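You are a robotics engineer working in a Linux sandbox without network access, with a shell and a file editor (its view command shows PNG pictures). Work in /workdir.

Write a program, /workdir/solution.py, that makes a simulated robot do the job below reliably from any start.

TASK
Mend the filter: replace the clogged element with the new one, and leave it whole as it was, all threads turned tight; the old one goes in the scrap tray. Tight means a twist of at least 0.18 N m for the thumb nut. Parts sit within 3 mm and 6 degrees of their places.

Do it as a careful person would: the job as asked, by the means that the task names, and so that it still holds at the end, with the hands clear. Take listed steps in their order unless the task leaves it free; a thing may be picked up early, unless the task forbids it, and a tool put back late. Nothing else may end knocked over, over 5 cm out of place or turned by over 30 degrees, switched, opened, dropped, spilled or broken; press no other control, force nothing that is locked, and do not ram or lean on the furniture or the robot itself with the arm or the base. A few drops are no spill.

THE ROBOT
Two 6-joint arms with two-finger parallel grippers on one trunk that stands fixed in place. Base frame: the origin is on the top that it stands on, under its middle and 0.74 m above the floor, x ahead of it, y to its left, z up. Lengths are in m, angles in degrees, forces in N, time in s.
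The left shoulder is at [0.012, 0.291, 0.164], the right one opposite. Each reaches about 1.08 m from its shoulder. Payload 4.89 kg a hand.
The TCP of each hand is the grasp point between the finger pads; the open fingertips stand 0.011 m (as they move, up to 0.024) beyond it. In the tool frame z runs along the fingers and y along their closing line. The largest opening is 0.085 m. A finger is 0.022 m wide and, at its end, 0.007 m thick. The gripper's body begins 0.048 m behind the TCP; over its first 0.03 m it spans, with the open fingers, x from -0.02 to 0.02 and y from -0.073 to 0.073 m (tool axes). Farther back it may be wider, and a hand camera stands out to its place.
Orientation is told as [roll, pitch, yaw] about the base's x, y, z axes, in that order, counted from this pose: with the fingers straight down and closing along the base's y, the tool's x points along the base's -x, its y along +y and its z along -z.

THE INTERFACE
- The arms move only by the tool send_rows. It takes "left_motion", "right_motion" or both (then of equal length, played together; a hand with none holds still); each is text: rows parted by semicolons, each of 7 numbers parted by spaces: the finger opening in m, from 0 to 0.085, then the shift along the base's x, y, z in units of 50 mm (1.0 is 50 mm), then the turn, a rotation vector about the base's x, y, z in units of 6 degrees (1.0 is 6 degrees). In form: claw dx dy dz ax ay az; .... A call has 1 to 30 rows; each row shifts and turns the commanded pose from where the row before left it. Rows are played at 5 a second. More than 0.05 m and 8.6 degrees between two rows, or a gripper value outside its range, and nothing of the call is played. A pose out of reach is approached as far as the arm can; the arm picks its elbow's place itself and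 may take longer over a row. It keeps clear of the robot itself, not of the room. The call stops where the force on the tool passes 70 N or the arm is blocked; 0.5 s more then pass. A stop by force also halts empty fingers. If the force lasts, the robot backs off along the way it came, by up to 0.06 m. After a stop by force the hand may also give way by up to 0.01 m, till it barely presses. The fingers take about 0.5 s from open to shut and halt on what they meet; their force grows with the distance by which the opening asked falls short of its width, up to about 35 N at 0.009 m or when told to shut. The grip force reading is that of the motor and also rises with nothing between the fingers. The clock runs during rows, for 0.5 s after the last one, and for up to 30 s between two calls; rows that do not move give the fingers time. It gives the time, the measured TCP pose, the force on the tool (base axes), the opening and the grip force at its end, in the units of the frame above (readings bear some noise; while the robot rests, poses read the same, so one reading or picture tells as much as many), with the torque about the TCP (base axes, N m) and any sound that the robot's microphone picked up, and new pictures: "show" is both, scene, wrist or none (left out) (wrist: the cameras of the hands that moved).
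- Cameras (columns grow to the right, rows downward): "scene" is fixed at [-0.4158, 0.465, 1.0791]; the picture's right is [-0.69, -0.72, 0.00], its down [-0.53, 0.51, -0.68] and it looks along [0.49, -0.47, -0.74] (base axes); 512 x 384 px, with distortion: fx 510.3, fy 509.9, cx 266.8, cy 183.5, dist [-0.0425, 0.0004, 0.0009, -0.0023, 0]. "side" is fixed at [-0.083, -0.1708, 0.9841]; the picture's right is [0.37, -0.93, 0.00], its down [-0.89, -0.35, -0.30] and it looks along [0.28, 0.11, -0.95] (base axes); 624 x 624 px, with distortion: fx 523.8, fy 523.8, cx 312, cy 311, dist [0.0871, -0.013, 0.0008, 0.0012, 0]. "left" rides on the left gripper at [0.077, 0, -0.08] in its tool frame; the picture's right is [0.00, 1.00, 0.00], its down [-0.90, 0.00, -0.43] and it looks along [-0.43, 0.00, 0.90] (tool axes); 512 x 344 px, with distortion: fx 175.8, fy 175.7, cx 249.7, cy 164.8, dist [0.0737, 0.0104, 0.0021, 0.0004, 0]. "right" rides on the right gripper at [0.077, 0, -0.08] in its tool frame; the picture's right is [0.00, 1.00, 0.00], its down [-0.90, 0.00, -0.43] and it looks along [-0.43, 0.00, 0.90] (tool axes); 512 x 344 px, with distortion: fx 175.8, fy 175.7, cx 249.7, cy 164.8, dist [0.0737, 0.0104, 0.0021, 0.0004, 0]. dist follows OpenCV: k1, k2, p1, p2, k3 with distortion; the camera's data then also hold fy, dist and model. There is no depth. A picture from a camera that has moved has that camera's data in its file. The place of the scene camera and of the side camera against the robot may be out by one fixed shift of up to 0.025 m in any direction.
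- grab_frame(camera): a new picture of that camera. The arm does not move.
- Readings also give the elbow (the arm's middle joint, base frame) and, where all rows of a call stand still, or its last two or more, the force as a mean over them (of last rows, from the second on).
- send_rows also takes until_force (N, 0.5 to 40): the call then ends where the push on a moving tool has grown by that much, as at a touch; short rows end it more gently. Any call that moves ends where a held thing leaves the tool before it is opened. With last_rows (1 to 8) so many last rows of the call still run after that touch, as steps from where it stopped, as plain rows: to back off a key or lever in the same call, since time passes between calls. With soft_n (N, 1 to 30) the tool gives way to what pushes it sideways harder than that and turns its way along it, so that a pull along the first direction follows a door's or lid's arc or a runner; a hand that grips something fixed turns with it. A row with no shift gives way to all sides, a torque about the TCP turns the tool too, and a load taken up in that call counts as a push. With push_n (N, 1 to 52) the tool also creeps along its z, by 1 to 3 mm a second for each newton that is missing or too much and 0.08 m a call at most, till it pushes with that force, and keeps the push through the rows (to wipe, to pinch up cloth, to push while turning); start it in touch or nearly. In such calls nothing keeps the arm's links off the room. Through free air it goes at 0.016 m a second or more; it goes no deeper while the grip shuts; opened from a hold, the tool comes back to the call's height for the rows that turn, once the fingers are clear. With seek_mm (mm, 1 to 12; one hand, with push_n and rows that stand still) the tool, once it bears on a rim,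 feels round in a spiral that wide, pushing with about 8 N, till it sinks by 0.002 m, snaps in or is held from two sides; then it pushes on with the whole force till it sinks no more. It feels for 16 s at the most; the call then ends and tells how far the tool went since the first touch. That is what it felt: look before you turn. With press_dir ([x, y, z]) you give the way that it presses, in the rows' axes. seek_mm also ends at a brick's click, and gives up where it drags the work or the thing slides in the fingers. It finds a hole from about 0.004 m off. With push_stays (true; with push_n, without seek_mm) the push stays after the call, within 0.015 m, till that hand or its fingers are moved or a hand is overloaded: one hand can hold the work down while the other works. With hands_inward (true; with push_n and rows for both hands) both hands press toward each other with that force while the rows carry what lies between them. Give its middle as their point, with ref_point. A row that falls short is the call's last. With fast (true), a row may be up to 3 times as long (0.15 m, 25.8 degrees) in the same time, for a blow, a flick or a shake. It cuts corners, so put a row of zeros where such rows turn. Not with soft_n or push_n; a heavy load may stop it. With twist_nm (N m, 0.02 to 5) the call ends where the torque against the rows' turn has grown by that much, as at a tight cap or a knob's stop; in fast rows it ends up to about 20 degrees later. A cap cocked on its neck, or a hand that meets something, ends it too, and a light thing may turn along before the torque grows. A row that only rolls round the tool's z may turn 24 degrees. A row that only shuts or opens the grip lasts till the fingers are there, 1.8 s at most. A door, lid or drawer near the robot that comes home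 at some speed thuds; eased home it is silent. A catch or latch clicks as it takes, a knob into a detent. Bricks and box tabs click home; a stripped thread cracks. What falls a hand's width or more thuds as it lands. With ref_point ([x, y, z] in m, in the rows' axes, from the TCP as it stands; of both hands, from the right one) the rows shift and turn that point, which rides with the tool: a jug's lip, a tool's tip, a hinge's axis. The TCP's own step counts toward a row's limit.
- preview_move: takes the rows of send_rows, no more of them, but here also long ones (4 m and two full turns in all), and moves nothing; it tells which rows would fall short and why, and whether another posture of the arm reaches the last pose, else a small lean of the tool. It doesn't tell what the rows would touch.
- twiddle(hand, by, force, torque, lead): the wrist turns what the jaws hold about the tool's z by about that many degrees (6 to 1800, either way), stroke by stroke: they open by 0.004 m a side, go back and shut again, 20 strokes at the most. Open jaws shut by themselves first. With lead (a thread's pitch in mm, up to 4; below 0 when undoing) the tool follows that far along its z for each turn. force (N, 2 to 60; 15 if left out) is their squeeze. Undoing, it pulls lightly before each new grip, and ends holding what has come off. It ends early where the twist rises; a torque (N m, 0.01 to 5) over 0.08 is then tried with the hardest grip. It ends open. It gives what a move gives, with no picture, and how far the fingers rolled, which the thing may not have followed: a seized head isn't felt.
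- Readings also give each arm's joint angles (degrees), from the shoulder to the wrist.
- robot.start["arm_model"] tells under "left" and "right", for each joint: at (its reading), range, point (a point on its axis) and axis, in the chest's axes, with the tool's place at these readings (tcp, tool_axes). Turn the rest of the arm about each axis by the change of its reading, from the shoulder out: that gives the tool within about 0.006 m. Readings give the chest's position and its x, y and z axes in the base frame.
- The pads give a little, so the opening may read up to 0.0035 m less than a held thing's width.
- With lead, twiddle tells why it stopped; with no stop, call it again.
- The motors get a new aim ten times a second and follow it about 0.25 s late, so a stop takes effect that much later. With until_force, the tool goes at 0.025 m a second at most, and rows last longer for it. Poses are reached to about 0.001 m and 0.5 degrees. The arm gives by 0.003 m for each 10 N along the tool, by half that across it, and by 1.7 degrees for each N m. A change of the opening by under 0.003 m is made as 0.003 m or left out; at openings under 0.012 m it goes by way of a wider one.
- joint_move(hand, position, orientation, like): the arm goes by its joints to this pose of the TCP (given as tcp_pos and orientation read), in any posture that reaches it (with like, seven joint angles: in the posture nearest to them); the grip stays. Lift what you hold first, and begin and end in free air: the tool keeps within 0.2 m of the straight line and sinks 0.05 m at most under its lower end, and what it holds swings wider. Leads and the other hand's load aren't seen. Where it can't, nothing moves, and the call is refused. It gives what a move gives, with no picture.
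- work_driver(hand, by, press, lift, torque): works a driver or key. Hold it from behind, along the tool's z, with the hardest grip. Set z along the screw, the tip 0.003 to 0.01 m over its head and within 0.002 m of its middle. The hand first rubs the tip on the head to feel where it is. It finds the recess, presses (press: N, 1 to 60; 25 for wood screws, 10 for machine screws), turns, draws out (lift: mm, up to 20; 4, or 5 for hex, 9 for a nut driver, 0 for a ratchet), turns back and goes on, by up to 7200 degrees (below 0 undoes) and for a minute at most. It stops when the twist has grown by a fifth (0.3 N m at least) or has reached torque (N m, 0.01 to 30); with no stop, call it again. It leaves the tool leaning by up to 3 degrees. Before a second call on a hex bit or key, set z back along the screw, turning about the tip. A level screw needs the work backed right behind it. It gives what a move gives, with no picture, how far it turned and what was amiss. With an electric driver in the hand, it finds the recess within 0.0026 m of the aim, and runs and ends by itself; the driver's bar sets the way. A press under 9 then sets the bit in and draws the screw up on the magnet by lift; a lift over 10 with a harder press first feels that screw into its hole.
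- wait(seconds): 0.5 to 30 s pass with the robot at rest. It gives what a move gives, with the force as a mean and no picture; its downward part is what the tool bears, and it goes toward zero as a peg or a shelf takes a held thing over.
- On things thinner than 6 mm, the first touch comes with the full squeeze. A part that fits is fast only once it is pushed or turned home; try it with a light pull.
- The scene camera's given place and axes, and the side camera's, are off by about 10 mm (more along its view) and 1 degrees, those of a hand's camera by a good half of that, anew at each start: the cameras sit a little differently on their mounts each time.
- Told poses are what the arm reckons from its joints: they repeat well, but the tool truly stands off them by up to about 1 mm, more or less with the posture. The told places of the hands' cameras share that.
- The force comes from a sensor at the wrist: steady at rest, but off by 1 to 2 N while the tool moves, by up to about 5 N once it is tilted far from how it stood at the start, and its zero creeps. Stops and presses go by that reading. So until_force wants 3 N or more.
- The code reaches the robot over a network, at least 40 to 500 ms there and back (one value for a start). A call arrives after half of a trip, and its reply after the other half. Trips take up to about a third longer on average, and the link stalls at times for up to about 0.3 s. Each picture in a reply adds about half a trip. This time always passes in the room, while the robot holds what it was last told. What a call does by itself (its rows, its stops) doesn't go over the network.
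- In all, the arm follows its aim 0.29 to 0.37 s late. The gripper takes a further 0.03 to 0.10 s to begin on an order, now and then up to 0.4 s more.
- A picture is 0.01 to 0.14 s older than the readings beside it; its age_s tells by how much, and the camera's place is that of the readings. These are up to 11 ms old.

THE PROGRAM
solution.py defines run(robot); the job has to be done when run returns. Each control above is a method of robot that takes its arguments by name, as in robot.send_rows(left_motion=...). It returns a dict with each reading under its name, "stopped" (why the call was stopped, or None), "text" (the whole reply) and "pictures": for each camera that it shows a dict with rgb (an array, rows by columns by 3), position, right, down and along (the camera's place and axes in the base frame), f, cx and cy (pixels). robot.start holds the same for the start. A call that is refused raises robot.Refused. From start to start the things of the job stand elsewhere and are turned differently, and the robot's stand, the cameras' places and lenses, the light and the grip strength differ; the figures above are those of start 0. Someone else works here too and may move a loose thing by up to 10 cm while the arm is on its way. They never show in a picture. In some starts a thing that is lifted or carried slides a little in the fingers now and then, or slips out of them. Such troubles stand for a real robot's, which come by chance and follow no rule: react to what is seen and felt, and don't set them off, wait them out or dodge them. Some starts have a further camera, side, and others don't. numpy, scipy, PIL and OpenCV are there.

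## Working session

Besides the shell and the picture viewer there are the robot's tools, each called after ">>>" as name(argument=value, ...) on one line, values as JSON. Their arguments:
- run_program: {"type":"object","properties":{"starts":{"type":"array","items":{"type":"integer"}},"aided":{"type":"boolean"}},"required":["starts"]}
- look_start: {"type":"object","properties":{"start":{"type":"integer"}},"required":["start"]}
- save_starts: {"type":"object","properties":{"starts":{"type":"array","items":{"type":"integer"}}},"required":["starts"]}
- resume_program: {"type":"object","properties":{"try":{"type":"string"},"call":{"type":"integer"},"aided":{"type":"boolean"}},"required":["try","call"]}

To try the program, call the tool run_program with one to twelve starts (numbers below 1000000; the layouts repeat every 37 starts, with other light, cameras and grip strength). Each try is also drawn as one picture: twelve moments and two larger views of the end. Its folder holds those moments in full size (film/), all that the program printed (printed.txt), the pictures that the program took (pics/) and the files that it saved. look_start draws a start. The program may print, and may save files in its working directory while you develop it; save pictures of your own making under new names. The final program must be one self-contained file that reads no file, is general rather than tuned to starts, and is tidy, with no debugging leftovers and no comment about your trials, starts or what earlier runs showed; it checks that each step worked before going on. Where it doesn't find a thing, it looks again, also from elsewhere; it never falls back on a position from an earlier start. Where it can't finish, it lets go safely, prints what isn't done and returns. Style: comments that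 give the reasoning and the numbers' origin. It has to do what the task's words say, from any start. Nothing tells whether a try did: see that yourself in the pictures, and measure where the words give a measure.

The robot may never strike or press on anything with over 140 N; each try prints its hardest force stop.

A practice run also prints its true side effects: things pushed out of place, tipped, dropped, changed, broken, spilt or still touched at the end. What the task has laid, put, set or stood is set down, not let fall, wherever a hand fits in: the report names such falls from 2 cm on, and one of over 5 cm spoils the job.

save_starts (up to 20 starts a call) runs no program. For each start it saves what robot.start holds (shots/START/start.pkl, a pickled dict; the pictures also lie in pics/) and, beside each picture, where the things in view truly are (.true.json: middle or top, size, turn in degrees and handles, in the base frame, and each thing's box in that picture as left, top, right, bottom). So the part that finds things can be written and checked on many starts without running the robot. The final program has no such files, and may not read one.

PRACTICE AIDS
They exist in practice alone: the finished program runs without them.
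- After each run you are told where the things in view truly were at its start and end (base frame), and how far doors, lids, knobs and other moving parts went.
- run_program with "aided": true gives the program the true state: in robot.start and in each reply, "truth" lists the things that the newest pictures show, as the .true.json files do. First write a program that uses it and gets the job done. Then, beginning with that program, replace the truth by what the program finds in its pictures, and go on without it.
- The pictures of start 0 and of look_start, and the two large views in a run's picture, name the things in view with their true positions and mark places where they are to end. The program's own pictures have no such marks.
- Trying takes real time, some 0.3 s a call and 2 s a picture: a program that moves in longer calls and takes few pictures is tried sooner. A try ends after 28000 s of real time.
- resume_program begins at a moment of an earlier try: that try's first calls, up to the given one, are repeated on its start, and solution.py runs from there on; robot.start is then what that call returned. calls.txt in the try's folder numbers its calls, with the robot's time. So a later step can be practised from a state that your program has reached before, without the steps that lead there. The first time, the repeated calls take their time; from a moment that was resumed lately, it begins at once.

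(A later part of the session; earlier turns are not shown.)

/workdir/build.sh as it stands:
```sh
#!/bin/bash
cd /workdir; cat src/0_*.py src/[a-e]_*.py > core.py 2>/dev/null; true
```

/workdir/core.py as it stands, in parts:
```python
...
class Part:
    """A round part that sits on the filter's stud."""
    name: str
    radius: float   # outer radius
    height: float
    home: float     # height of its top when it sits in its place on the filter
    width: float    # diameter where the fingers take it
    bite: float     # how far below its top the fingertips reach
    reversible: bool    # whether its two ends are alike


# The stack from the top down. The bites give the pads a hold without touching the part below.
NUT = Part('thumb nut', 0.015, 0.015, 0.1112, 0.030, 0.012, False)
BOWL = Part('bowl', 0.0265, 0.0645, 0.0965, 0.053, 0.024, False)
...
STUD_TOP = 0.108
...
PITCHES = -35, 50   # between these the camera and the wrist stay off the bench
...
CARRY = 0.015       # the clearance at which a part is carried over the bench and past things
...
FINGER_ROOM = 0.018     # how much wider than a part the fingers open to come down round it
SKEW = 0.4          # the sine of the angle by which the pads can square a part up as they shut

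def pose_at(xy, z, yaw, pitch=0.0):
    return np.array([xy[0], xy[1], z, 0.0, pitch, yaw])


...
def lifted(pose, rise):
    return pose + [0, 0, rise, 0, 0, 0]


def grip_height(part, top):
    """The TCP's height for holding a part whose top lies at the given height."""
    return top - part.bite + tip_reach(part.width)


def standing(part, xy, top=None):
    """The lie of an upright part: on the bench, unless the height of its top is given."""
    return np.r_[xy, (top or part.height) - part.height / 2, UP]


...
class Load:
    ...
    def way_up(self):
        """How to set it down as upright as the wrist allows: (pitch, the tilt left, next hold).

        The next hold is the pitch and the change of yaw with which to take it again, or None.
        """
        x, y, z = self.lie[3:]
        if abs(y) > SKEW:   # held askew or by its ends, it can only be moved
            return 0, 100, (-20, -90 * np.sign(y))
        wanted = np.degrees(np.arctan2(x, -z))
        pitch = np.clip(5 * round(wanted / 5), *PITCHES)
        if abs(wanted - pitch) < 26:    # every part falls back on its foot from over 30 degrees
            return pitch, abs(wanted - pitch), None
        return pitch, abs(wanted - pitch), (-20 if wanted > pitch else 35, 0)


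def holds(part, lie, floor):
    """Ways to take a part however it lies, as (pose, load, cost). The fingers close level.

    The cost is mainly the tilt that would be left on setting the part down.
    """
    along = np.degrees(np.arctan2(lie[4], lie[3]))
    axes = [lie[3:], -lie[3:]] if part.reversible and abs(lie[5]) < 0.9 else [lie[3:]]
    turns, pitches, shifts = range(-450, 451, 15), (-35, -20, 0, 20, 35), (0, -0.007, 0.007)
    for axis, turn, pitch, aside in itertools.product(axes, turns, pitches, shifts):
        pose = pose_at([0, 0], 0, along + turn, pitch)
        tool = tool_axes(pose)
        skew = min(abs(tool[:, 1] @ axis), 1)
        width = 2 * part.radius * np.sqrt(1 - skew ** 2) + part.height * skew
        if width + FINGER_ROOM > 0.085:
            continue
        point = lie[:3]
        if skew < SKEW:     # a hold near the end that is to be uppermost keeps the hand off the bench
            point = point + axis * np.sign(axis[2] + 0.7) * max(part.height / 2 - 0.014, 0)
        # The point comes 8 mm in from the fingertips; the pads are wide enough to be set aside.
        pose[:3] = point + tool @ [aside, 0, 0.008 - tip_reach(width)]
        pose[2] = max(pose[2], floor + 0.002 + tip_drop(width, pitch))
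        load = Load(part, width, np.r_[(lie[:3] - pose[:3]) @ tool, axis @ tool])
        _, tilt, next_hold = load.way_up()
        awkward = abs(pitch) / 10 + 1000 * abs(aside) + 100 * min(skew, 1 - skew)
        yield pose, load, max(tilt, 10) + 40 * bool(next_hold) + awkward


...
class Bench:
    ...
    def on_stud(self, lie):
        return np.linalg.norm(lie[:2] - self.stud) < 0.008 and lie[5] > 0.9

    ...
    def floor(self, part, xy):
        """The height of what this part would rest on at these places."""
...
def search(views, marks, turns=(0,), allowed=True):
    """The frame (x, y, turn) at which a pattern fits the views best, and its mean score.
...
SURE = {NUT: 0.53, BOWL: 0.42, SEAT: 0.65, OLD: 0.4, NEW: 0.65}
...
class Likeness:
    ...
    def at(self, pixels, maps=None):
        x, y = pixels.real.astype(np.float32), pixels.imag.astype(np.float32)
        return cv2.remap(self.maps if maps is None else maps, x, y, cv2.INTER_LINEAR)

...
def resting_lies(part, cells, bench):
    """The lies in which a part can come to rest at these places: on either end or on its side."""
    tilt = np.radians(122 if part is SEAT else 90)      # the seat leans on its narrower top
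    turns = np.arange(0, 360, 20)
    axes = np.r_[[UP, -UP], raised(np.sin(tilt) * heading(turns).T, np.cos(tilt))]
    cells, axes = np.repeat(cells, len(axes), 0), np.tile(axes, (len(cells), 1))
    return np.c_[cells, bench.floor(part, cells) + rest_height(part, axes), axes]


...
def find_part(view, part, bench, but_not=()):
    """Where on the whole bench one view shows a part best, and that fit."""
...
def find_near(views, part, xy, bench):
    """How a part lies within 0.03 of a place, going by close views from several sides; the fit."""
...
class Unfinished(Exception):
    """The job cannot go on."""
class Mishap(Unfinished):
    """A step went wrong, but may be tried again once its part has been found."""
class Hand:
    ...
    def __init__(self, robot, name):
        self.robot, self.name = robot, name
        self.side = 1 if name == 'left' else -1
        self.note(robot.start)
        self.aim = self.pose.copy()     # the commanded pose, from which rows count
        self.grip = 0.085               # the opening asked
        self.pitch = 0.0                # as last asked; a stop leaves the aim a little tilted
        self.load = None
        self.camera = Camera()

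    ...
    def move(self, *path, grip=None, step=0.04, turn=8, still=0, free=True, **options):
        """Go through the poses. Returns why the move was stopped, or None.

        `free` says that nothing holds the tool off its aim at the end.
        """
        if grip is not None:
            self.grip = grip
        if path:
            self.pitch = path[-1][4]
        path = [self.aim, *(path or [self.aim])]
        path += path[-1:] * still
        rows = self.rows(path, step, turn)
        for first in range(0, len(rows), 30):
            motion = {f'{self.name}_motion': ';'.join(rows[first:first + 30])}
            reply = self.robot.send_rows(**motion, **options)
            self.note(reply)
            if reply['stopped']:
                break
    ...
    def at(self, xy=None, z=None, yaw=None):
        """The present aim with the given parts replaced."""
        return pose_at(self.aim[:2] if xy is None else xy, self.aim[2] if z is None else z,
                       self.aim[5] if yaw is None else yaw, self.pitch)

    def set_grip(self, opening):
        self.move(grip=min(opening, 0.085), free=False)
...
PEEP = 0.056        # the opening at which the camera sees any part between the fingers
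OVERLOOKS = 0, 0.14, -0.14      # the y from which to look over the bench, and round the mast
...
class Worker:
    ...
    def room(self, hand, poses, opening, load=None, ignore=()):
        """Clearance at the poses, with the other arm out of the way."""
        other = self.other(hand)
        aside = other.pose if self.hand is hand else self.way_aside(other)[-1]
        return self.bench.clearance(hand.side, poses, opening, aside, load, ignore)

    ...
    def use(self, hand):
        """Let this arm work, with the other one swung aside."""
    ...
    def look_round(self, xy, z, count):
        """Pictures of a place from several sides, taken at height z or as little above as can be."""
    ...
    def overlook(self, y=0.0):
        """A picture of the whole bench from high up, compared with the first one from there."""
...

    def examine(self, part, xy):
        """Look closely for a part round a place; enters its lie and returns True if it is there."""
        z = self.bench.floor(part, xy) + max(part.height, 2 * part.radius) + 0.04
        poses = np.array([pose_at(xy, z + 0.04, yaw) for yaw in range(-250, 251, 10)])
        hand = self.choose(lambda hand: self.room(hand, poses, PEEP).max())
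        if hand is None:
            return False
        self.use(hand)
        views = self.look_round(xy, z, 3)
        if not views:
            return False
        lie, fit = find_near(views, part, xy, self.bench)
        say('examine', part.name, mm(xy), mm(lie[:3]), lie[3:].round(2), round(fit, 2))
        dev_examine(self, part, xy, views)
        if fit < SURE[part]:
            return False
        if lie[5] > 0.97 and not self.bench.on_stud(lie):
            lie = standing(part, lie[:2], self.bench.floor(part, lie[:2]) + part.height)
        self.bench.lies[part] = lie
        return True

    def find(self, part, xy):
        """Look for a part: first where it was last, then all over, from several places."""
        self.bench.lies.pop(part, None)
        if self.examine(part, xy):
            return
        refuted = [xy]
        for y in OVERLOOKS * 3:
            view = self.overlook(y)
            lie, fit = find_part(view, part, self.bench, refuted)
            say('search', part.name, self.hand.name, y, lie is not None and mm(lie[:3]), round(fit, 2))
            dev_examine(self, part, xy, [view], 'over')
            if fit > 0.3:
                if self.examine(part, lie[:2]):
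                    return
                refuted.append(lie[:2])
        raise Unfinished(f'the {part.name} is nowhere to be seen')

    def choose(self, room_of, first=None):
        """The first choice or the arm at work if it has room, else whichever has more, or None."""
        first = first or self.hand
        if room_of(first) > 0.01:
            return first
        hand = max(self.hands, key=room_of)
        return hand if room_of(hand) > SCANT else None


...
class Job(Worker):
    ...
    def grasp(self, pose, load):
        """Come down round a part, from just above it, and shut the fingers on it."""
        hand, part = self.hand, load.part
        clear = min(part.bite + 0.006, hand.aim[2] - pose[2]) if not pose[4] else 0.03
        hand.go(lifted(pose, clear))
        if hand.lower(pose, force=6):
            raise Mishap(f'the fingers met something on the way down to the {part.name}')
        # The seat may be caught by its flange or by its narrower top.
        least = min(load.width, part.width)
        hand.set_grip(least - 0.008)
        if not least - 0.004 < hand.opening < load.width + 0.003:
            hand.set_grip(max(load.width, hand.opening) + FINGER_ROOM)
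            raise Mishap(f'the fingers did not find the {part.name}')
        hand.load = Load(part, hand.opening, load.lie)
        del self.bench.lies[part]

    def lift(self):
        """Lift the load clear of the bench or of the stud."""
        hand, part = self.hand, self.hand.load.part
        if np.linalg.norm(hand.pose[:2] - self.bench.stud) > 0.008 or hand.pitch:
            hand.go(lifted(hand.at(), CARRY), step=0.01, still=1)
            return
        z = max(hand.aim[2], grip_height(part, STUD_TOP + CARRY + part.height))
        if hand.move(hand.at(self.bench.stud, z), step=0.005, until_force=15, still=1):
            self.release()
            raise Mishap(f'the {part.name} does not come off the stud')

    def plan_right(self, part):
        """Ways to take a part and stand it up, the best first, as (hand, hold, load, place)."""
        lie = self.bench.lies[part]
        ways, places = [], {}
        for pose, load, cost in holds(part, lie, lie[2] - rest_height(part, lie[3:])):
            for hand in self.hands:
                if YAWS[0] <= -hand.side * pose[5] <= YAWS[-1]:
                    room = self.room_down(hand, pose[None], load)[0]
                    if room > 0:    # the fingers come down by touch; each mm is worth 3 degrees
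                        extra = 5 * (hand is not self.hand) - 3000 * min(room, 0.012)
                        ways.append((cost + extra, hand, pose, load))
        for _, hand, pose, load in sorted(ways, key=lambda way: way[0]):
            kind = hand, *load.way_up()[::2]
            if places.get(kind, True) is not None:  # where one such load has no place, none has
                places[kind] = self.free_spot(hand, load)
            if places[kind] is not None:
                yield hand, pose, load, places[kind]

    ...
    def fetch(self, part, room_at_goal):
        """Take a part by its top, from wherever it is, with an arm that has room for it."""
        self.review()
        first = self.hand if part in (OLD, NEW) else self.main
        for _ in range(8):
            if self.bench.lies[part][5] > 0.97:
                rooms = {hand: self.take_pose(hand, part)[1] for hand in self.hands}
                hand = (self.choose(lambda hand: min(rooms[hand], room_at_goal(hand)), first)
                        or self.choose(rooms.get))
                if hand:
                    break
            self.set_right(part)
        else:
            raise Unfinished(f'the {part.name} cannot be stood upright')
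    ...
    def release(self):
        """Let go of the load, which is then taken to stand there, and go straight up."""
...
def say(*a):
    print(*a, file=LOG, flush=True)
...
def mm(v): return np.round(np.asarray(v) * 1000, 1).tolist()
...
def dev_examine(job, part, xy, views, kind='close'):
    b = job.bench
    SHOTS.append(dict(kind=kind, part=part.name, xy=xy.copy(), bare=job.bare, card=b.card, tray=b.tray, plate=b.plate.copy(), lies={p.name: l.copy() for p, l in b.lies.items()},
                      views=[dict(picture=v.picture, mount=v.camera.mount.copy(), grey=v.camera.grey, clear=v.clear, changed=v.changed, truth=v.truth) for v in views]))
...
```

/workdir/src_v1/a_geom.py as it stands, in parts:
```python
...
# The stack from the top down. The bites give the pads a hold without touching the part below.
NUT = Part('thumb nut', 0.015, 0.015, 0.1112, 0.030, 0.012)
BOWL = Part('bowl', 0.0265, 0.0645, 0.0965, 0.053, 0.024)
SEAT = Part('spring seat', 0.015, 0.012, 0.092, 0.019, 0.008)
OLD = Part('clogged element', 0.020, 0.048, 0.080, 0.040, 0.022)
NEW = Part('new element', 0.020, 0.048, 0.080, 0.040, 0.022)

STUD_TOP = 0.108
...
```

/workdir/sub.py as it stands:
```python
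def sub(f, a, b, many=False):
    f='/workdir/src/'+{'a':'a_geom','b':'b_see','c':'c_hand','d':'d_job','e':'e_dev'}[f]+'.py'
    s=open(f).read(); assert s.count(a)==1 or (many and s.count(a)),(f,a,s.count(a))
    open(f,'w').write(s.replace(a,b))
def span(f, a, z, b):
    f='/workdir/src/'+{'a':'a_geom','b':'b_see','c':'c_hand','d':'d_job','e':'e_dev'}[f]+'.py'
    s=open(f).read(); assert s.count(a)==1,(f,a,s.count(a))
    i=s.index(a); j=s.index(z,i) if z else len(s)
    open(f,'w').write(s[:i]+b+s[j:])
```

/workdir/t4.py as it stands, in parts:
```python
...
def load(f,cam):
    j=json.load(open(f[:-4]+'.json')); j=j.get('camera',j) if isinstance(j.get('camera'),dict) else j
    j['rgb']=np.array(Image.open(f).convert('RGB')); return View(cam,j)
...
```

```bash
cd /workdir; cp -r src src_v3; cat > /tmp/p.py <<'EOF'
import sys; sys.path.insert(0,'/workdir')
from sub import *
# --- parts know the tilt at which they lie on their side
sub('a',"""    reversible: bool    # whether its two ends are alike
""","""    side: float = 90    # the tilt at which it lies on its side
    reversible: bool = False    # whether its two ends are alike
""")
span('a',"NUT = Part(","STACK =","""NUT = Part('thumb nut', 0.015, 0.015, 0.1112, 0.030, 0.012)
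BOWL = Part('bowl', 0.0265, 0.0645, 0.0965, 0.053, 0.024)
SEAT = Part('spring seat', 0.015, 0.012, 0.092, 0.019, 0.008, side=120)
OLD = Part('clogged element', 0.020, 0.048, 0.080, 0.040, 0.022, reversible=True)
NEW = Part('new element', 0.020, 0.048, 0.080, 0.040, 0.022, reversible=True)
""")
sub('b',"""    tilt = np.radians(122 if part is SEAT else 90)      # the seat leans on its narrower top
""","""    tilt = np.radians(part.side)
""")
span('a',"        pitch = np.clip(5 * round(wanted / 5), *PITCHES)","def holds(","""        pitch = np.clip(5 * round(wanted / 5), *PITCHES)
        if abs(wanted - pitch) < 26:    # every part falls back on its foot from over 30 degrees
            return pitch, abs(wanted - pitch), None
        if abs(wanted - pitch) > 70:    # it would topple and tumble on, so it is laid on its side
            pitch = np.clip(5 * round((wanted - np.sign(wanted) * self.part.side) / 5), *PITCHES)
        return pitch, abs(wanted - pitch), (-20 if wanted > pitch else 35, 0)


""")
sub('a',"""SKEW = 0.4 ""","""UPRIGHT = 0.985     # the cosine of 10 degrees, to which the cameras tell a part's axis
SKEW = 0.4 """)
# --- pitch from the aim
sub('c',"""        self.pitch = 0.0                # as last asked; a stop leaves the aim a little tilted
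""","")
sub('c',"""        if path:
            self.pitch = path[-1][4]
""","")
sub('c','''        """The present aim with the given parts replaced."""
        return pose_at(self.aim[:2] if xy is None else xy, self.aim[2] if z is None else z,
                       self.aim[5] if yaw is None else yaw, self.pitch)
''','''        """The present aim with the given parts replaced."""
        pitch = 5 * round(self.aim[4] / 5)  # it is asked in such steps; a stop leaves it a bit off
        return pose_at(self.aim[:2] if xy is None else xy, self.aim[2] if z is None else z,
                       self.aim[5] if yaw is None else yaw, pitch)
''')
span('d',"    def lift(self):","    def plan_right",'''    def lift(self):
        """Lift the load clear of the bench or of the stud."""
        hand, part, stud = self.hand, self.hand.load.part, self.bench.stud
        goal = lifted(hand.at(), CARRY)
        if np.linalg.norm(goal[:2] - stud) < 0.008 and not goal[4]:
            goal = hand.at(stud, max(hand.aim[2], grip_height(part, STUD_TOP + CARRY + part.height)))
        if hand.move(goal, step=0.005, until_force=15, still=1):
            self.release()
            raise Mishap(f'the {part.name} does not come up')

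''')
sub('d',"""        # The seat may be caught by its flange or by its narrower top.
        least = min(load.width, part.width)
""","""        # The pads may square it up, and may catch the seat by its flange or by its narrower top.
        least = part.width if abs(load.lie[4]) < SKEW else min(part.width, part.height)
""")
sub('d',"self.bench.lies[part][5] > 0.97","self.bench.lies[part][5] > UPRIGHT")
span('d',"    def examine(self","    def choose(self",'''    def examine(self, part, xy):
        """Look closely for a part round a place; returns how it seems to lie, and that fit."""
        z = self.bench.floor(part, xy) + max(part.height, 2 * part.radius) + 0.04
        poses = np.array([pose_at(xy, z + 0.04, yaw) for yaw in range(-250, 251, 10)])
        hand = self.choose(lambda hand: self.room(hand, poses, PEEP).max())
        if hand is None:
            return None, 0
        self.use(hand)
        views = self.look_round(xy, z, 3)
        if not views:
            return None, 0
        lie, fit = find_near(views, part, xy, self.bench)
        say('examine', part.name, mm(xy), mm(lie[:3]), lie[3:].round(2), round(fit, 2))
        dev_examine(self, part, xy, views)
        upright = standing(part, lie[:2], self.bench.floor(part, lie[:2]) + part.height)
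        if lie[5] > UPRIGHT and lie[2] < upright[2] + 0.004 and not self.bench.on_stud(lie):
            lie = upright
        return lie, fit

    def find(self, part, xy):
        """Look for a part: first where it was last, then all over, from several places."""
        self.bench.lies.pop(part, None)
        places, (best, best_fit) = [xy], self.examine(part, xy)
        for y in OVERLOOKS * 3:
            if best_fit > SURE[part]:
                break
            view = self.overlook(y)
            lie, fit = find_part(view, part, self.bench, places)
            say('search', part.name, self.hand.name, y, lie is not None and mm(lie[:3]), round(fit, 2))
            dev_examine(self, part, xy, [view], 'over')
            if fit > 0.3:
                places.append(lie[:2])
                lie, fit = self.examine(part, lie[:2])
                if fit > best_fit:
                    best, best_fit = lie, fit
        # Half hidden, it may fit no better than its look-alikes; then the fingers have to tell.
        if best_fit < 0.7 * SURE[part]:
            raise Unfinished(f'the {part.name} is nowhere to be seen')
        self.bench.lies[part] = best

''')
EOF
python3 /tmp/p.py && ./build.sh && grep -n "\.pitch\b" core.py; python3 -c "import core"; cp core.py solution.py; cat runs/027*/log.txt | grep "^    [lr] " | python3 -c "
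import sys,re
m=0
for l in sys.stdin:
    a=re.search(r'\] \[([-\d.]+), ([-\d.]+), ([-\d.]+)\] err',l)
    m=max(m,abs(float(a.group(2))),abs(float(a.group(1))))
print('max tilt nominal',m)"
```

```text
max tilt nominal 0.7
```

>>> run_program(starts=[134,135,136,137,138,139,140,141,142,143,144,145])

```text
start 134: the program ran to its end; ended at 604 s after 327 calls; force stops 0; side effects: none; picture: runs/033_start134/film.png
truly, at the start (base frame, m): new element middle [0.011, 0.118, 0.024], turned 178.0 degrees; filter bowl middle [0.145, -0.01, 0.064], turned -90.0 degrees; thumb nut middle [0.145, -0.01, 0.104], turned -90.0 degrees; clogged element middle [0.145, -0.01, 0.056], turned -90.0 degrees; scrap tray top [0.102, -0.234, 0.004], turned -58.0 degrees; light switch rocker middle [0.534, 0.2, 0.453], turned to 7.0 degrees (shut -7.0, open 7.0); filter leaflet middle [0.353, 0.033, 0.133], turned -93.0 degrees
truly, at the end (base frame, m): new element middle [0.145, -0.01, 0.056], turned 172.0 degrees; filter bowl middle [0.146, -0.01, 0.064], turned -90.0 degrees; thumb nut middle [0.145, -0.01, 0.104], turned -50.0 degrees; clogged element middle [0.102, -0.23, 0.028], turned -95.0 degrees; scrap tray top [0.102, -0.234, 0.004], turned -58.0 degrees; filter leaflet middle [0.353, 0.033, 0.133], turned -93.0 degrees; light switch rocker middle [0.534, 0.2, 0.453], turned to 7.0 degrees (shut -7.0, open 7.0)
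truly, parts that move: light switch rocker turns from -7 (shut) to 7 (open) degrees: 7 at the start, 7 to 7 on the way, 7 at the end
Trying again: the bowl does not stand where it should.
Done: the filter is whole, its nut is tight and the old element is in the tray.

start 135: the program ran to its end; ended at 566 s after 313 calls; force stops 0; side effects: none; picture: runs/033_start135/film.png
truly, at the start (base frame, m): new element middle [0.161, 0.147, 0.024], turned -160.0 degrees; spring seat middle [0.145, -0.01, 0.086], turned -90.0 degrees; filter bowl middle [0.145, -0.01, 0.064], turned -90.0 degrees; thumb nut middle [0.145, -0.01, 0.104], turned -90.0 degrees; clogged element middle [0.145, -0.01, 0.056], turned -90.0 degrees; scrap tray top [0.184, -0.178, 0.004], turned -103.0 degrees; filter leaflet middle [0.393, 0.031, 0.133], turned -84.0 degrees
truly, at the end (base frame, m): new element middle [0.145, -0.01, 0.056], turned -160.0 degrees; spring seat middle [0.145, -0.009, 0.086], turned -91.0 degrees; filter bowl middle [0.145, -0.009, 0.064], turned -90.0 degrees; thumb nut middle [0.145, -0.01, 0.104], turned -42.0 degrees; clogged element middle [0.185, -0.173, 0.028], turned -89.0 degrees; scrap tray top [0.184, -0.178, 0.004], turned -103.0 degrees; scrap tray middle [0.184, -0.178, 0.013], turned -103.0 degrees; filter leaflet middle [0.393, 0.031, 0.133], turned -84.0 degrees
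Done: the filter is whole, its nut is tight and the old element is in the tray.

start 136: the program ran to its end; ended at 625 s after 356 calls; force stops 0; side effects: none; picture: runs/033_start136/film.png
truly, at the start (base frame, m): new element middle [0.058, 0.081, 0.024], turned 175.0 degrees; spring seat middle [0.145, 0.09, 0.086], turned -90.0 degrees; filter bowl middle [0.145, 0.09, 0.064], turned -90.0 degrees; thumb nut middle [0.145, 0.09, 0.104], turned -90.0 degrees; clogged element middle [0.145, 0.09, 0.056], turned -90.0 degrees; scrap tray top [0.078, -0.165, 0.004], turned -89.0 degrees; filter leaflet middle [0.386, 0.027, 0.133], turned -79.0 degrees; grease tin middle [0.255, -0.535, 0.012], turned -90.0 degrees; bolt carton middle [0.17, -0.53, 0.012], turned -95.0 degrees; scrap tray middle [0.078, -0.165, 0.013], turned -89.0 degrees
truly, at the end (base frame, m): new element middle [0.146, 0.09, 0.056], turned 154.0 degrees; spring seat middle [0.145, 0.09, 0.086], turned -89.0 degrees; filter bowl middle [0.145, 0.09, 0.064], turned -100.0 degrees; thumb nut middle [0.145, 0.09, 0.104], turned -64.0 degrees; clogged element middle [0.084, -0.164, 0.028], turned -90.0 degrees; scrap tray top [0.078, -0.165, 0.004], turned -89.0 degrees; filter leaflet middle [0.386, 0.027, 0.133], turned -79.0 degrees
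Trying again: the bowl does not stand where it should.
Done: the filter is whole, its nut is tight and the old element is in the tray.

start 137: the program ran to its end; ended at 765 s after 450 calls; force stops 0; side effects: none; picture: runs/033_start137/film.png
truly, at the start (base frame, m): new element middle [0.016, 0.118, 0.024], turned -178.0 degrees; spring seat middle [0.095, 0.04, 0.086], turned -90.0 degrees; filter bowl middle [0.095, 0.04, 0.064], turned -90.0 degrees; thumb nut middle [0.095, 0.04, 0.104], turned -90.0 degrees; clogged element middle [0.095, 0.04, 0.056], turned -90.0 degrees; scrap tray top [0.102, -0.23, 0.004], turned -65.0 degrees; light switch rocker middle [0.484, 0.25, 0.453], turned to 7.0 degrees (shut -7.0, open 7.0); filter leaflet middle [0.32, -0.014, 0.133], turned -81.0 degrees
truly, at the end (base frame, m): new element middle [0.095, 0.039, 0.056], turned 113.0 degrees; spring seat middle [0.095, 0.04, 0.086], turned -89.0 degrees; filter bowl middle [0.094, 0.04, 0.064], turned -89.0 degrees; thumb nut middle [0.095, 0.04, 0.104], turned -84.0 degrees; clogged element middle [0.11, -0.227, 0.028], turned -91.0 degrees; light switch rocker middle [0.484, 0.25, 0.453], turned to 7.0 degrees (shut -7.0, open 7.0); filter leaflet middle [0.32, -0.014, 0.133], turned -81.0 degrees
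truly, parts that move: light switch rocker turns from -7 (shut) to 7 (open) degrees: 7 at the start, 7 to 7 on the way, 7 at the end; brown box lid flap turns from 90 (shut) to 0 (open) degrees: 0 at the start, 0 to 0 on the way, 0 at the end
Done: the filter is whole, its nut is tight and the old element is in the tray.

start 138: the program ran to its end; ended at 632 s after 326 calls; force stops 0; side effects: none; picture: runs/033_start138/film.png
truly, at the start (base frame, m): new element middle [0.15, 0.191, 0.024], turned -137.0 degrees; spring seat middle [0.145, 0.09, 0.086], turned -90.0 degrees; filter bowl middle [0.145, 0.09, 0.064], turned -90.0 degrees; thumb nut middle [0.145, 0.09, 0.104], turned -90.0 degrees; clogged element middle [0.145, 0.09, 0.056], turned -90.0 degrees; scrap tray top [0.149, -0.169, 0.004], turned -98.0 degrees; light switch rocker middle [0.534, 0.3, 0.453], turned to 7.0 degrees (shut -7.0, open 7.0); filter leaflet middle [0.377, -0.003, 0.133], turned -85.0 degrees
truly, at the end (base frame, m): new element middle [0.145, 0.09, 0.056], turned -177.0 degrees; spring seat middle [0.144, 0.09, 0.086], turned -90.0 degrees; filter bowl middle [0.145, 0.089, 0.064], turned -90.0 degrees; thumb nut middle [0.145, 0.09, 0.104], turned -114.0 degrees; clogged element middle [0.157, -0.17, 0.028], turned -91.0 degrees; scrap tray top [0.149, -0.169, 0.004], turned -98.0 degrees; filter leaflet middle [0.377, -0.003, 0.133], turned -85.0 degrees; light switch rocker middle [0.534, 0.3, 0.453], turned to 7.0 degrees (shut -7.0, open 7.0)
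truly, parts that move: light switch rocker turns from -7 (shut) to 7 (open) degrees: 7 at the start, 7 to 7 on the way, 7 at the end; brown box lid flap turns from 90 (shut) to 0 (open) degrees: 0 at the start, 0 to 0 on the way, 0 at the end
Done: the filter is whole, its nut is tight and the old element is in the tray.

start 139: the program ran to its end; ended at 605 s after 322 calls; force stops 0; side effects: none; picture: runs/033_start139/film.png
truly, at the start (base frame, m): new element middle [0.249, 0.073, 0.024], turned 7.0 degrees; spring seat middle [0.145, -0.01, 0.086], turned -90.0 degrees; filter bowl middle [0.145, -0.01, 0.064], turned -90.0 degrees; thumb nut middle [0.145, -0.01, 0.104], turned -90.0 degrees; clogged element middle [0.145, -0.01, 0.056], turned -90.0 degrees; scrap tray top [0.185, -0.208, 0.004], turned -80.0 degrees; light switch rocker middle [0.534, 0.2, 0.453], turned to 7.0 degrees (shut -7.0, open 7.0); filter leaflet middle [0.409, -0.075, 0.133], turned -93.0 degrees
truly, at the end (base frame, m): new element middle [0.145, -0.01, 0.056], turned 8.0 degrees; spring seat middle [0.144, -0.01, 0.086], turned -172.0 degrees; filter bowl middle [0.146, -0.011, 0.064], turned -90.0 degrees; thumb nut middle [0.145, -0.01, 0.104], turned -118.0 degrees; clogged element middle [0.186, -0.208, 0.028], turned -91.0 degrees; scrap tray top [0.185, -0.208, 0.004], turned -80.0 degrees; light switch rocker middle [0.534, 0.2, 0.453], turned to 7.0 degrees (shut -7.0, open 7.0); filter leaflet middle [0.409, -0.075, 0.133], turned -93.0 degrees
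truly, parts that move: light switch rocker turns from -7 (shut) to 7 (open) degrees: 7 at the start, 7 to 7 on the way, 7 at the end
Done: the filter is whole, its nut is tight and the old element is in the tray.

start 140: the program ran to its end; ended at 576 s after 315 calls; force stops 0; side effects: none; picture: runs/033_start140/film.png
truly, at the start (base frame, m): new element middle [0.152, 0.138, 0.024], turned 90.0 degrees; spring seat middle [0.145, -0.01, 0.086], turned -90.0 degrees; filter bowl middle [0.145, -0.01, 0.064], turned -90.0 degrees; thumb nut middle [0.145, -0.01, 0.104], turned -90.0 degrees; clogged element middle [0.145, -0.01, 0.056], turned -90.0 degrees; scrap tray top [0.088, -0.214, 0.004], turned -111.0 degrees; filter leaflet middle [0.35, -0.026, 0.133], turned -86.0 degrees
truly, at the end (base frame, m): new element middle [0.145, -0.01, 0.056], turned 91.0 degrees; spring seat middle [0.145, -0.009, 0.086], turned -90.0 degrees; filter bowl middle [0.145, -0.01, 0.064], turned -91.0 degrees; thumb nut middle [0.145, -0.01, 0.104], turned -47.0 degrees; clogged element middle [0.089, -0.176, 0.028], turned -89.0 degrees; scrap tray top [0.088, -0.214, 0.004], turned -111.0 degrees; filter leaflet middle [0.35, -0.026, 0.133], turned -86.0 degrees; scrap tray middle [0.088, -0.214, 0.013], turned -111.0 degrees
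Done: the filter is whole, its nut is tight and the old element is in the tray.

start 141: the program ran to its end; ended at 585 s after 316 calls; force stops 0; side effects: none; picture: runs/033_start141/film.png
truly, at the start (base frame, m): new element middle [0.133, 0.141, 0.024], turned 177.0 degrees; spring seat middle [0.145, -0.01, 0.086], turned -90.0 degrees; filter bowl middle [0.145, -0.01, 0.064], turned -90.0 degrees; thumb nut middle [0.145, -0.01, 0.104], turned -90.0 degrees; clogged element middle [0.145, -0.01, 0.056], turned -90.0 degrees; scrap tray top [0.097, -0.179, 0.004], turned -114.0 degrees; light switch rocker middle [0.534, 0.2, 0.453], turned to 7.0 degrees (shut -7.0, open 7.0); filter leaflet middle [0.356, -0.098, 0.133], turned -89.0 degrees
truly, at the end (base frame, m): new element middle [0.145, -0.01, 0.056], turned 179.0 degrees; spring seat middle [0.145, -0.01, 0.086], turned -99.0 degrees; filter bowl middle [0.145, -0.01, 0.064], turned -91.0 degrees; thumb nut middle [0.145, -0.01, 0.104], turned -51.0 degrees; clogged element middle [0.096, -0.176, 0.028], turned -90.0 degrees; scrap tray top [0.097, -0.179, 0.004], turned -114.0 degrees; filter leaflet middle [0.356, -0.098, 0.133], turned -89.0 degrees; scrap tray middle [0.097, -0.179, 0.013], turned -114.0 degrees
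truly, parts that move: light switch rocker turns from -7 (shut) to 7 (open) degrees: 7 at the start, 7 to 7 on the way, 7 at the end
Done: the filter is whole, its nut is tight and the old element is in the tray.

start 142: the program ran to its end; ended at 795 s after 355 calls; force stops 0; side effects: none; picture: runs/033_start142/film.png
truly, at the start (base frame, m): new element middle [0.199, 0.259, 0.024], turned 66.0 degrees; spring seat middle [0.145, -0.01, 0.086], turned -90.0 degrees; filter bowl middle [0.145, -0.01, 0.064], turned -90.0 degrees; thumb nut middle [0.145, -0.01, 0.104], turned -90.0 degrees; clogged element middle [0.145, -0.01, 0.056], turned -90.0 degrees; scrap tray top [0.046, -0.265, 0.004], turned -77.0 degrees; light switch rocker middle [0.534, 0.2, 0.453], turned to 7.0 degrees (shut -7.0, open 7.0); filter leaflet middle [0.363, -0.097, 0.133], turned -84.0 degrees
truly, at the end (base frame, m): new element middle [0.145, -0.01, 0.056], turned 66.0 degrees; spring seat middle [0.145, -0.01, 0.086], turned -91.0 degrees; filter bowl middle [0.146, -0.01, 0.064], turned -101.0 degrees; thumb nut middle [0.145, -0.01, 0.104], turned -39.0 degrees; clogged element middle [0.051, -0.259, 0.028], turned -71.0 degrees; scrap tray top [0.046, -0.265, 0.004], turned -77.0 degrees; filter leaflet middle [0.363, -0.097, 0.133], turned -84.0 degrees; scrap tray middle [0.046, -0.265, 0.013], turned -77.0 degrees
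truly, parts that move: light switch rocker turns from -7 (shut) to 7 (open) degrees: 7 at the start, 7 to 7 on the way, 7 at the end
Trying again: the bowl does not stand where it should.
Done: the filter is whole, its nut is tight and the old element is in the tray.

start 143: the program ran to its end; ended at 667 s after 338 calls; force stops 0; side effects: none; picture: runs/033_start143/film.png
truly, at the start (base frame, m): new element middle [0.035, 0.186, 0.024], turned -79.0 degrees; spring seat middle [0.145, 0.09, 0.086], turned -90.0 degrees; filter bowl middle [0.145, 0.09, 0.064], turned -90.0 degrees; thumb nut middle [0.145, 0.09, 0.104], turned -90.0 degrees; clogged element middle [0.145, 0.09, 0.056], turned -90.0 degrees; scrap tray top [0.148, -0.163, 0.004], turned -93.0 degrees; filter leaflet middle [0.37, -0.006, 0.133], turned -89.0 degrees; light switch rocker middle [0.534, 0.3, 0.453], turned to 7.0 degrees (shut -7.0, open 7.0)
truly, at the end (base frame, m): new element middle [0.145, 0.09, 0.056], turned -85.0 degrees; spring seat middle [0.145, 0.09, 0.086], turned -90.0 degrees; filter bowl middle [0.146, 0.09, 0.064], turned -90.0 degrees; thumb nut middle [0.145, 0.09, 0.104], turned -114.0 degrees; clogged element middle [0.154, -0.154, 0.028], turned -89.0 degrees; scrap tray top [0.148, -0.163, 0.004], turned -93.0 degrees; scrap tray middle [0.148, -0.163, 0.013], turned -93.0 degrees; filter leaflet middle [0.37, -0.006, 0.133], turned -89.0 degrees
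truly, parts that move: light switch rocker turns from -7 (shut) to 7 (open) degrees: 7 at the start, 7 to 7 on the way, 7 at the end
Trying again: the new element does not stand where it should.
Done: the filter is whole, its nut is tight and the old element is in the tray.

start 144: the program ran to its end; ended at 573 s after 316 calls; force stops 0; side effects: none; picture: runs/033_start144/film.png
truly, at the start (base frame, m): new element middle [0.004, 0.131, 0.024], turned 88.0 degrees; spring seat middle [0.145, -0.01, 0.086], turned -90.0 degrees; filter bowl middle [0.145, -0.01, 0.064], turned -90.0 degrees; thumb nut middle [0.145, -0.01, 0.104], turned -90.0 degrees; clogged element middle [0.145, -0.01, 0.056], turned -90.0 degrees; scrap tray top [0.204, -0.176, 0.004], turned -94.0 degrees; filter leaflet middle [0.403, 0.052, 0.133], turned -92.0 degrees
truly, at the end (base frame, m): new element middle [0.145, -0.01, 0.056], turned 87.0 degrees; spring seat middle [0.145, -0.011, 0.086], turned -89.0 degrees; filter bowl middle [0.144, -0.01, 0.064], turned -90.0 degrees; thumb nut middle [0.145, -0.01, 0.104], turned -117.0 degrees; clogged element middle [0.206, -0.169, 0.028], turned -90.0 degrees; scrap tray top [0.204, -0.176, 0.004], turned -94.0 degrees; filter leaflet middle [0.403, 0.052, 0.133], turned -92.0 degrees
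Done: the filter is whole, its nut is tight and the old element is in the tray.

start 145: the program ran to its end; ended at 705 s after 338 calls; force stops 0; side effects: none; picture: runs/033_start145/film.png
truly, at the start (base frame, m): new element middle [0.053, 0.087, 0.024], turned 14.0 degrees; spring seat middle [0.145, -0.01, 0.086], turned -90.0 degrees; filter bowl middle [0.145, -0.01, 0.064], turned -90.0 degrees; thumb nut middle [0.145, -0.01, 0.104], turned -90.0 degrees; clogged element middle [0.145, -0.01, 0.056], turned -90.0 degrees; scrap tray top [0.063, -0.157, 0.004], turned -73.0 degrees; filter leaflet middle [0.353, 0.085, 0.133], turned -93.0 degrees; scrap tray middle [0.063, -0.157, 0.013], turned -73.0 degrees
truly, at the end (base frame, m): new element middle [0.145, -0.01, 0.056], turned -5.0 degrees; spring seat middle [0.145, -0.011, 0.086], turned -89.0 degrees; filter bowl middle [0.145, -0.011, 0.064], turned -90.0 degrees; thumb nut middle [0.145, -0.01, 0.104], turned -65.0 degrees; clogged element middle [0.068, -0.157, 0.028], turned -90.0 degrees; scrap tray top [0.063, -0.157, 0.004], turned -73.0 degrees; filter leaflet middle [0.353, 0.085, 0.133], turned -93.0 degrees
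Trying again: the new element does not go home.
Done: the filter is whole, its nut is tight and the old element is in the tray.
```

```bash
cd /workdir; for s in 134 136 142 143 145; do echo "== $s"; grep -v "^   \|^  travel\|^  sight\|^  misfit" runs/033_start$s/log.txt | grep -B4 -A5 MISHAP | cut -c1-150; done; cat runs/033*/log.txt | grep "^sight" | awk '{print $2, $NF}' | sort | awk '{a[$1]=a[$1]" "$2} END{for(k in a) print k, a[k]}'
```

```text
== 134
sight spring seat [203.8, 87.5] [0.1, -0.4] 1.1
on stud spring seat 0.1 [-0.3, -1.1]
tray False [4.2, 1.5] 0.78
sight bowl [169.4, -140.1] [2.1, -12.0] 0.16
MISHAP the bowl does not stand where it should
examine bowl [167.3, -128.0] [182.7, -176.9, 31.1] [-0.   -0.01  1.  ] 0.8
tray False [4.0, 0.7] 0.78
sight bowl [182.9, -178.0] [0.2, -1.1] 0.86
on stud bowl -0.0 [0.3, -0.9]
tray False [4.2, 1.0] 0.78
== 136
sight spring seat [155.7, -21.0] [0.2, -0.2] 1.16
on stud spring seat 0.3 [-0.5, -0.2]
tray False [-3.3, 3.4] 0.87
sight bowl [161.6, 213.2] [17.1, 5.8] 0.13
MISHAP the bowl does not stand where it should
examine bowl [144.6, 207.4] [204.0, 202.6, 31.2] [-1.    0.02 -0.01] 0.26
search bowl left 0 [208.4, 195.3, 32.4] 0.87
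examine bowl [208.4, 195.3] [209.0, 196.9, 31.7] [ 0. -0.  1.] 0.8
tray False [-2.9, 3.7] 0.87
sight bowl [209.2, 197.1] [0.2, 0.2] 1.0
== 142
sight spring seat [59.3, -92.2] [0.5, 0.1] 1.14
on stud spring seat -0.4 [0.0, -0.2]
tray False [-0.9, -1.5] 0.8
sight bowl [85.7, 91.9] [-22.5, -8.0] 0.28
MISHAP the bowl does not stand where it should
examine bowl [108.2, 99.9] [74.1, 99.4, 29.0] [ 0.88 -0.46 -0.09] 0.16
search bowl right 0 [42.3, 116.1, 32.6] 0.77
examine bowl [42.3, 116.1] [44.2, 117.4, 31.4] [-0.01  0.    1.  ] 0.86
tray False [-2.5, -0.3] 0.77
sight bowl [43.9, 117.4] [-0.3, 0.1] 0.87
== 143
sight clogged element [154.1, -154.1] [0.0, 0.3] 0.99
tray False [-3.3, -10.1] 0.68
tray False [-3.5, -6.3] 0.83
sight new element [26.8, 209.4] [-14.6, 19.0] 0.1
MISHAP the new element does not stand where it should
examine new element [41.4, 190.4] [3.0, 183.0, 28.3] [-0.66  0.27  0.7 ] 0.17
search new element right 0 [-25.7, 200.1, 26.6] 0.91
examine new element [-25.7, 200.1] [-27.4, 198.6, 25.4] [0.01 0.02 1.  ] 1.01
tray False [-3.6, -6.4] 0.83
sight new element [-27.1, 198.9] [0.3, 0.3] 1.09
== 145
sight new element [54.2, 87.7] [-2.3, -0.4] 1.34
on stud new element 12.9 [0.4, 0.2]
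sought new element 13.3 [-1.0, 0.2]
wiggled new element 13.1 [0.2, 0.1]
MISHAP the new element does not go home
stand new element True 13.0
examine new element [12.1, 124.1] [11.7, 124.2, 23.8] [ 0.01 -0.    1.  ] 1.03
tray False [-1.7, 3.6] 0.74
review new element [11.7, 124.2] [17.4, 122.7] 0.5
sight new element [12.1, 124.7] [0.4, 0.6] 1.26
new  0.1 1.09 1.24 1.25 1.26 1.26 1.26 1.26 1.28 1.3 1.31 1.32 1.33 1.34 1.36 1.4 1.43
clogged  0.99 1.05 1.06 1.1 1.17 1.21 1.21 1.22 1.23 1.3 1.31 1.32
thumb  0.64 0.66 0.69 0.71 0.74 0.74 0.75 0.75 0.76 0.77 0.77 0.79 0.8 0.8 0.83 0.84 0.88 0.89 0.91 0.91 0.91 0.92 0.93 0.94
spring  0.89 0.89 0.95 0.96 0.96 0.96 1.0 1.0 1.01 1.02 1.04 1.1 1.1 1.11 1.12 1.12 1.14 1.14 1.15 1.16 1.16 1.17 1.19 1.21
bowl  0.13 0.16 0.28 0.84 0.85 0.85 0.85 0.86 0.86 0.87 0.87 0.87 0.87 0.88 0.89 0.92 0.92 0.96 0.98 0.98 0.99 1.0 1.0 1.0 1.01 1.02 1.03
```

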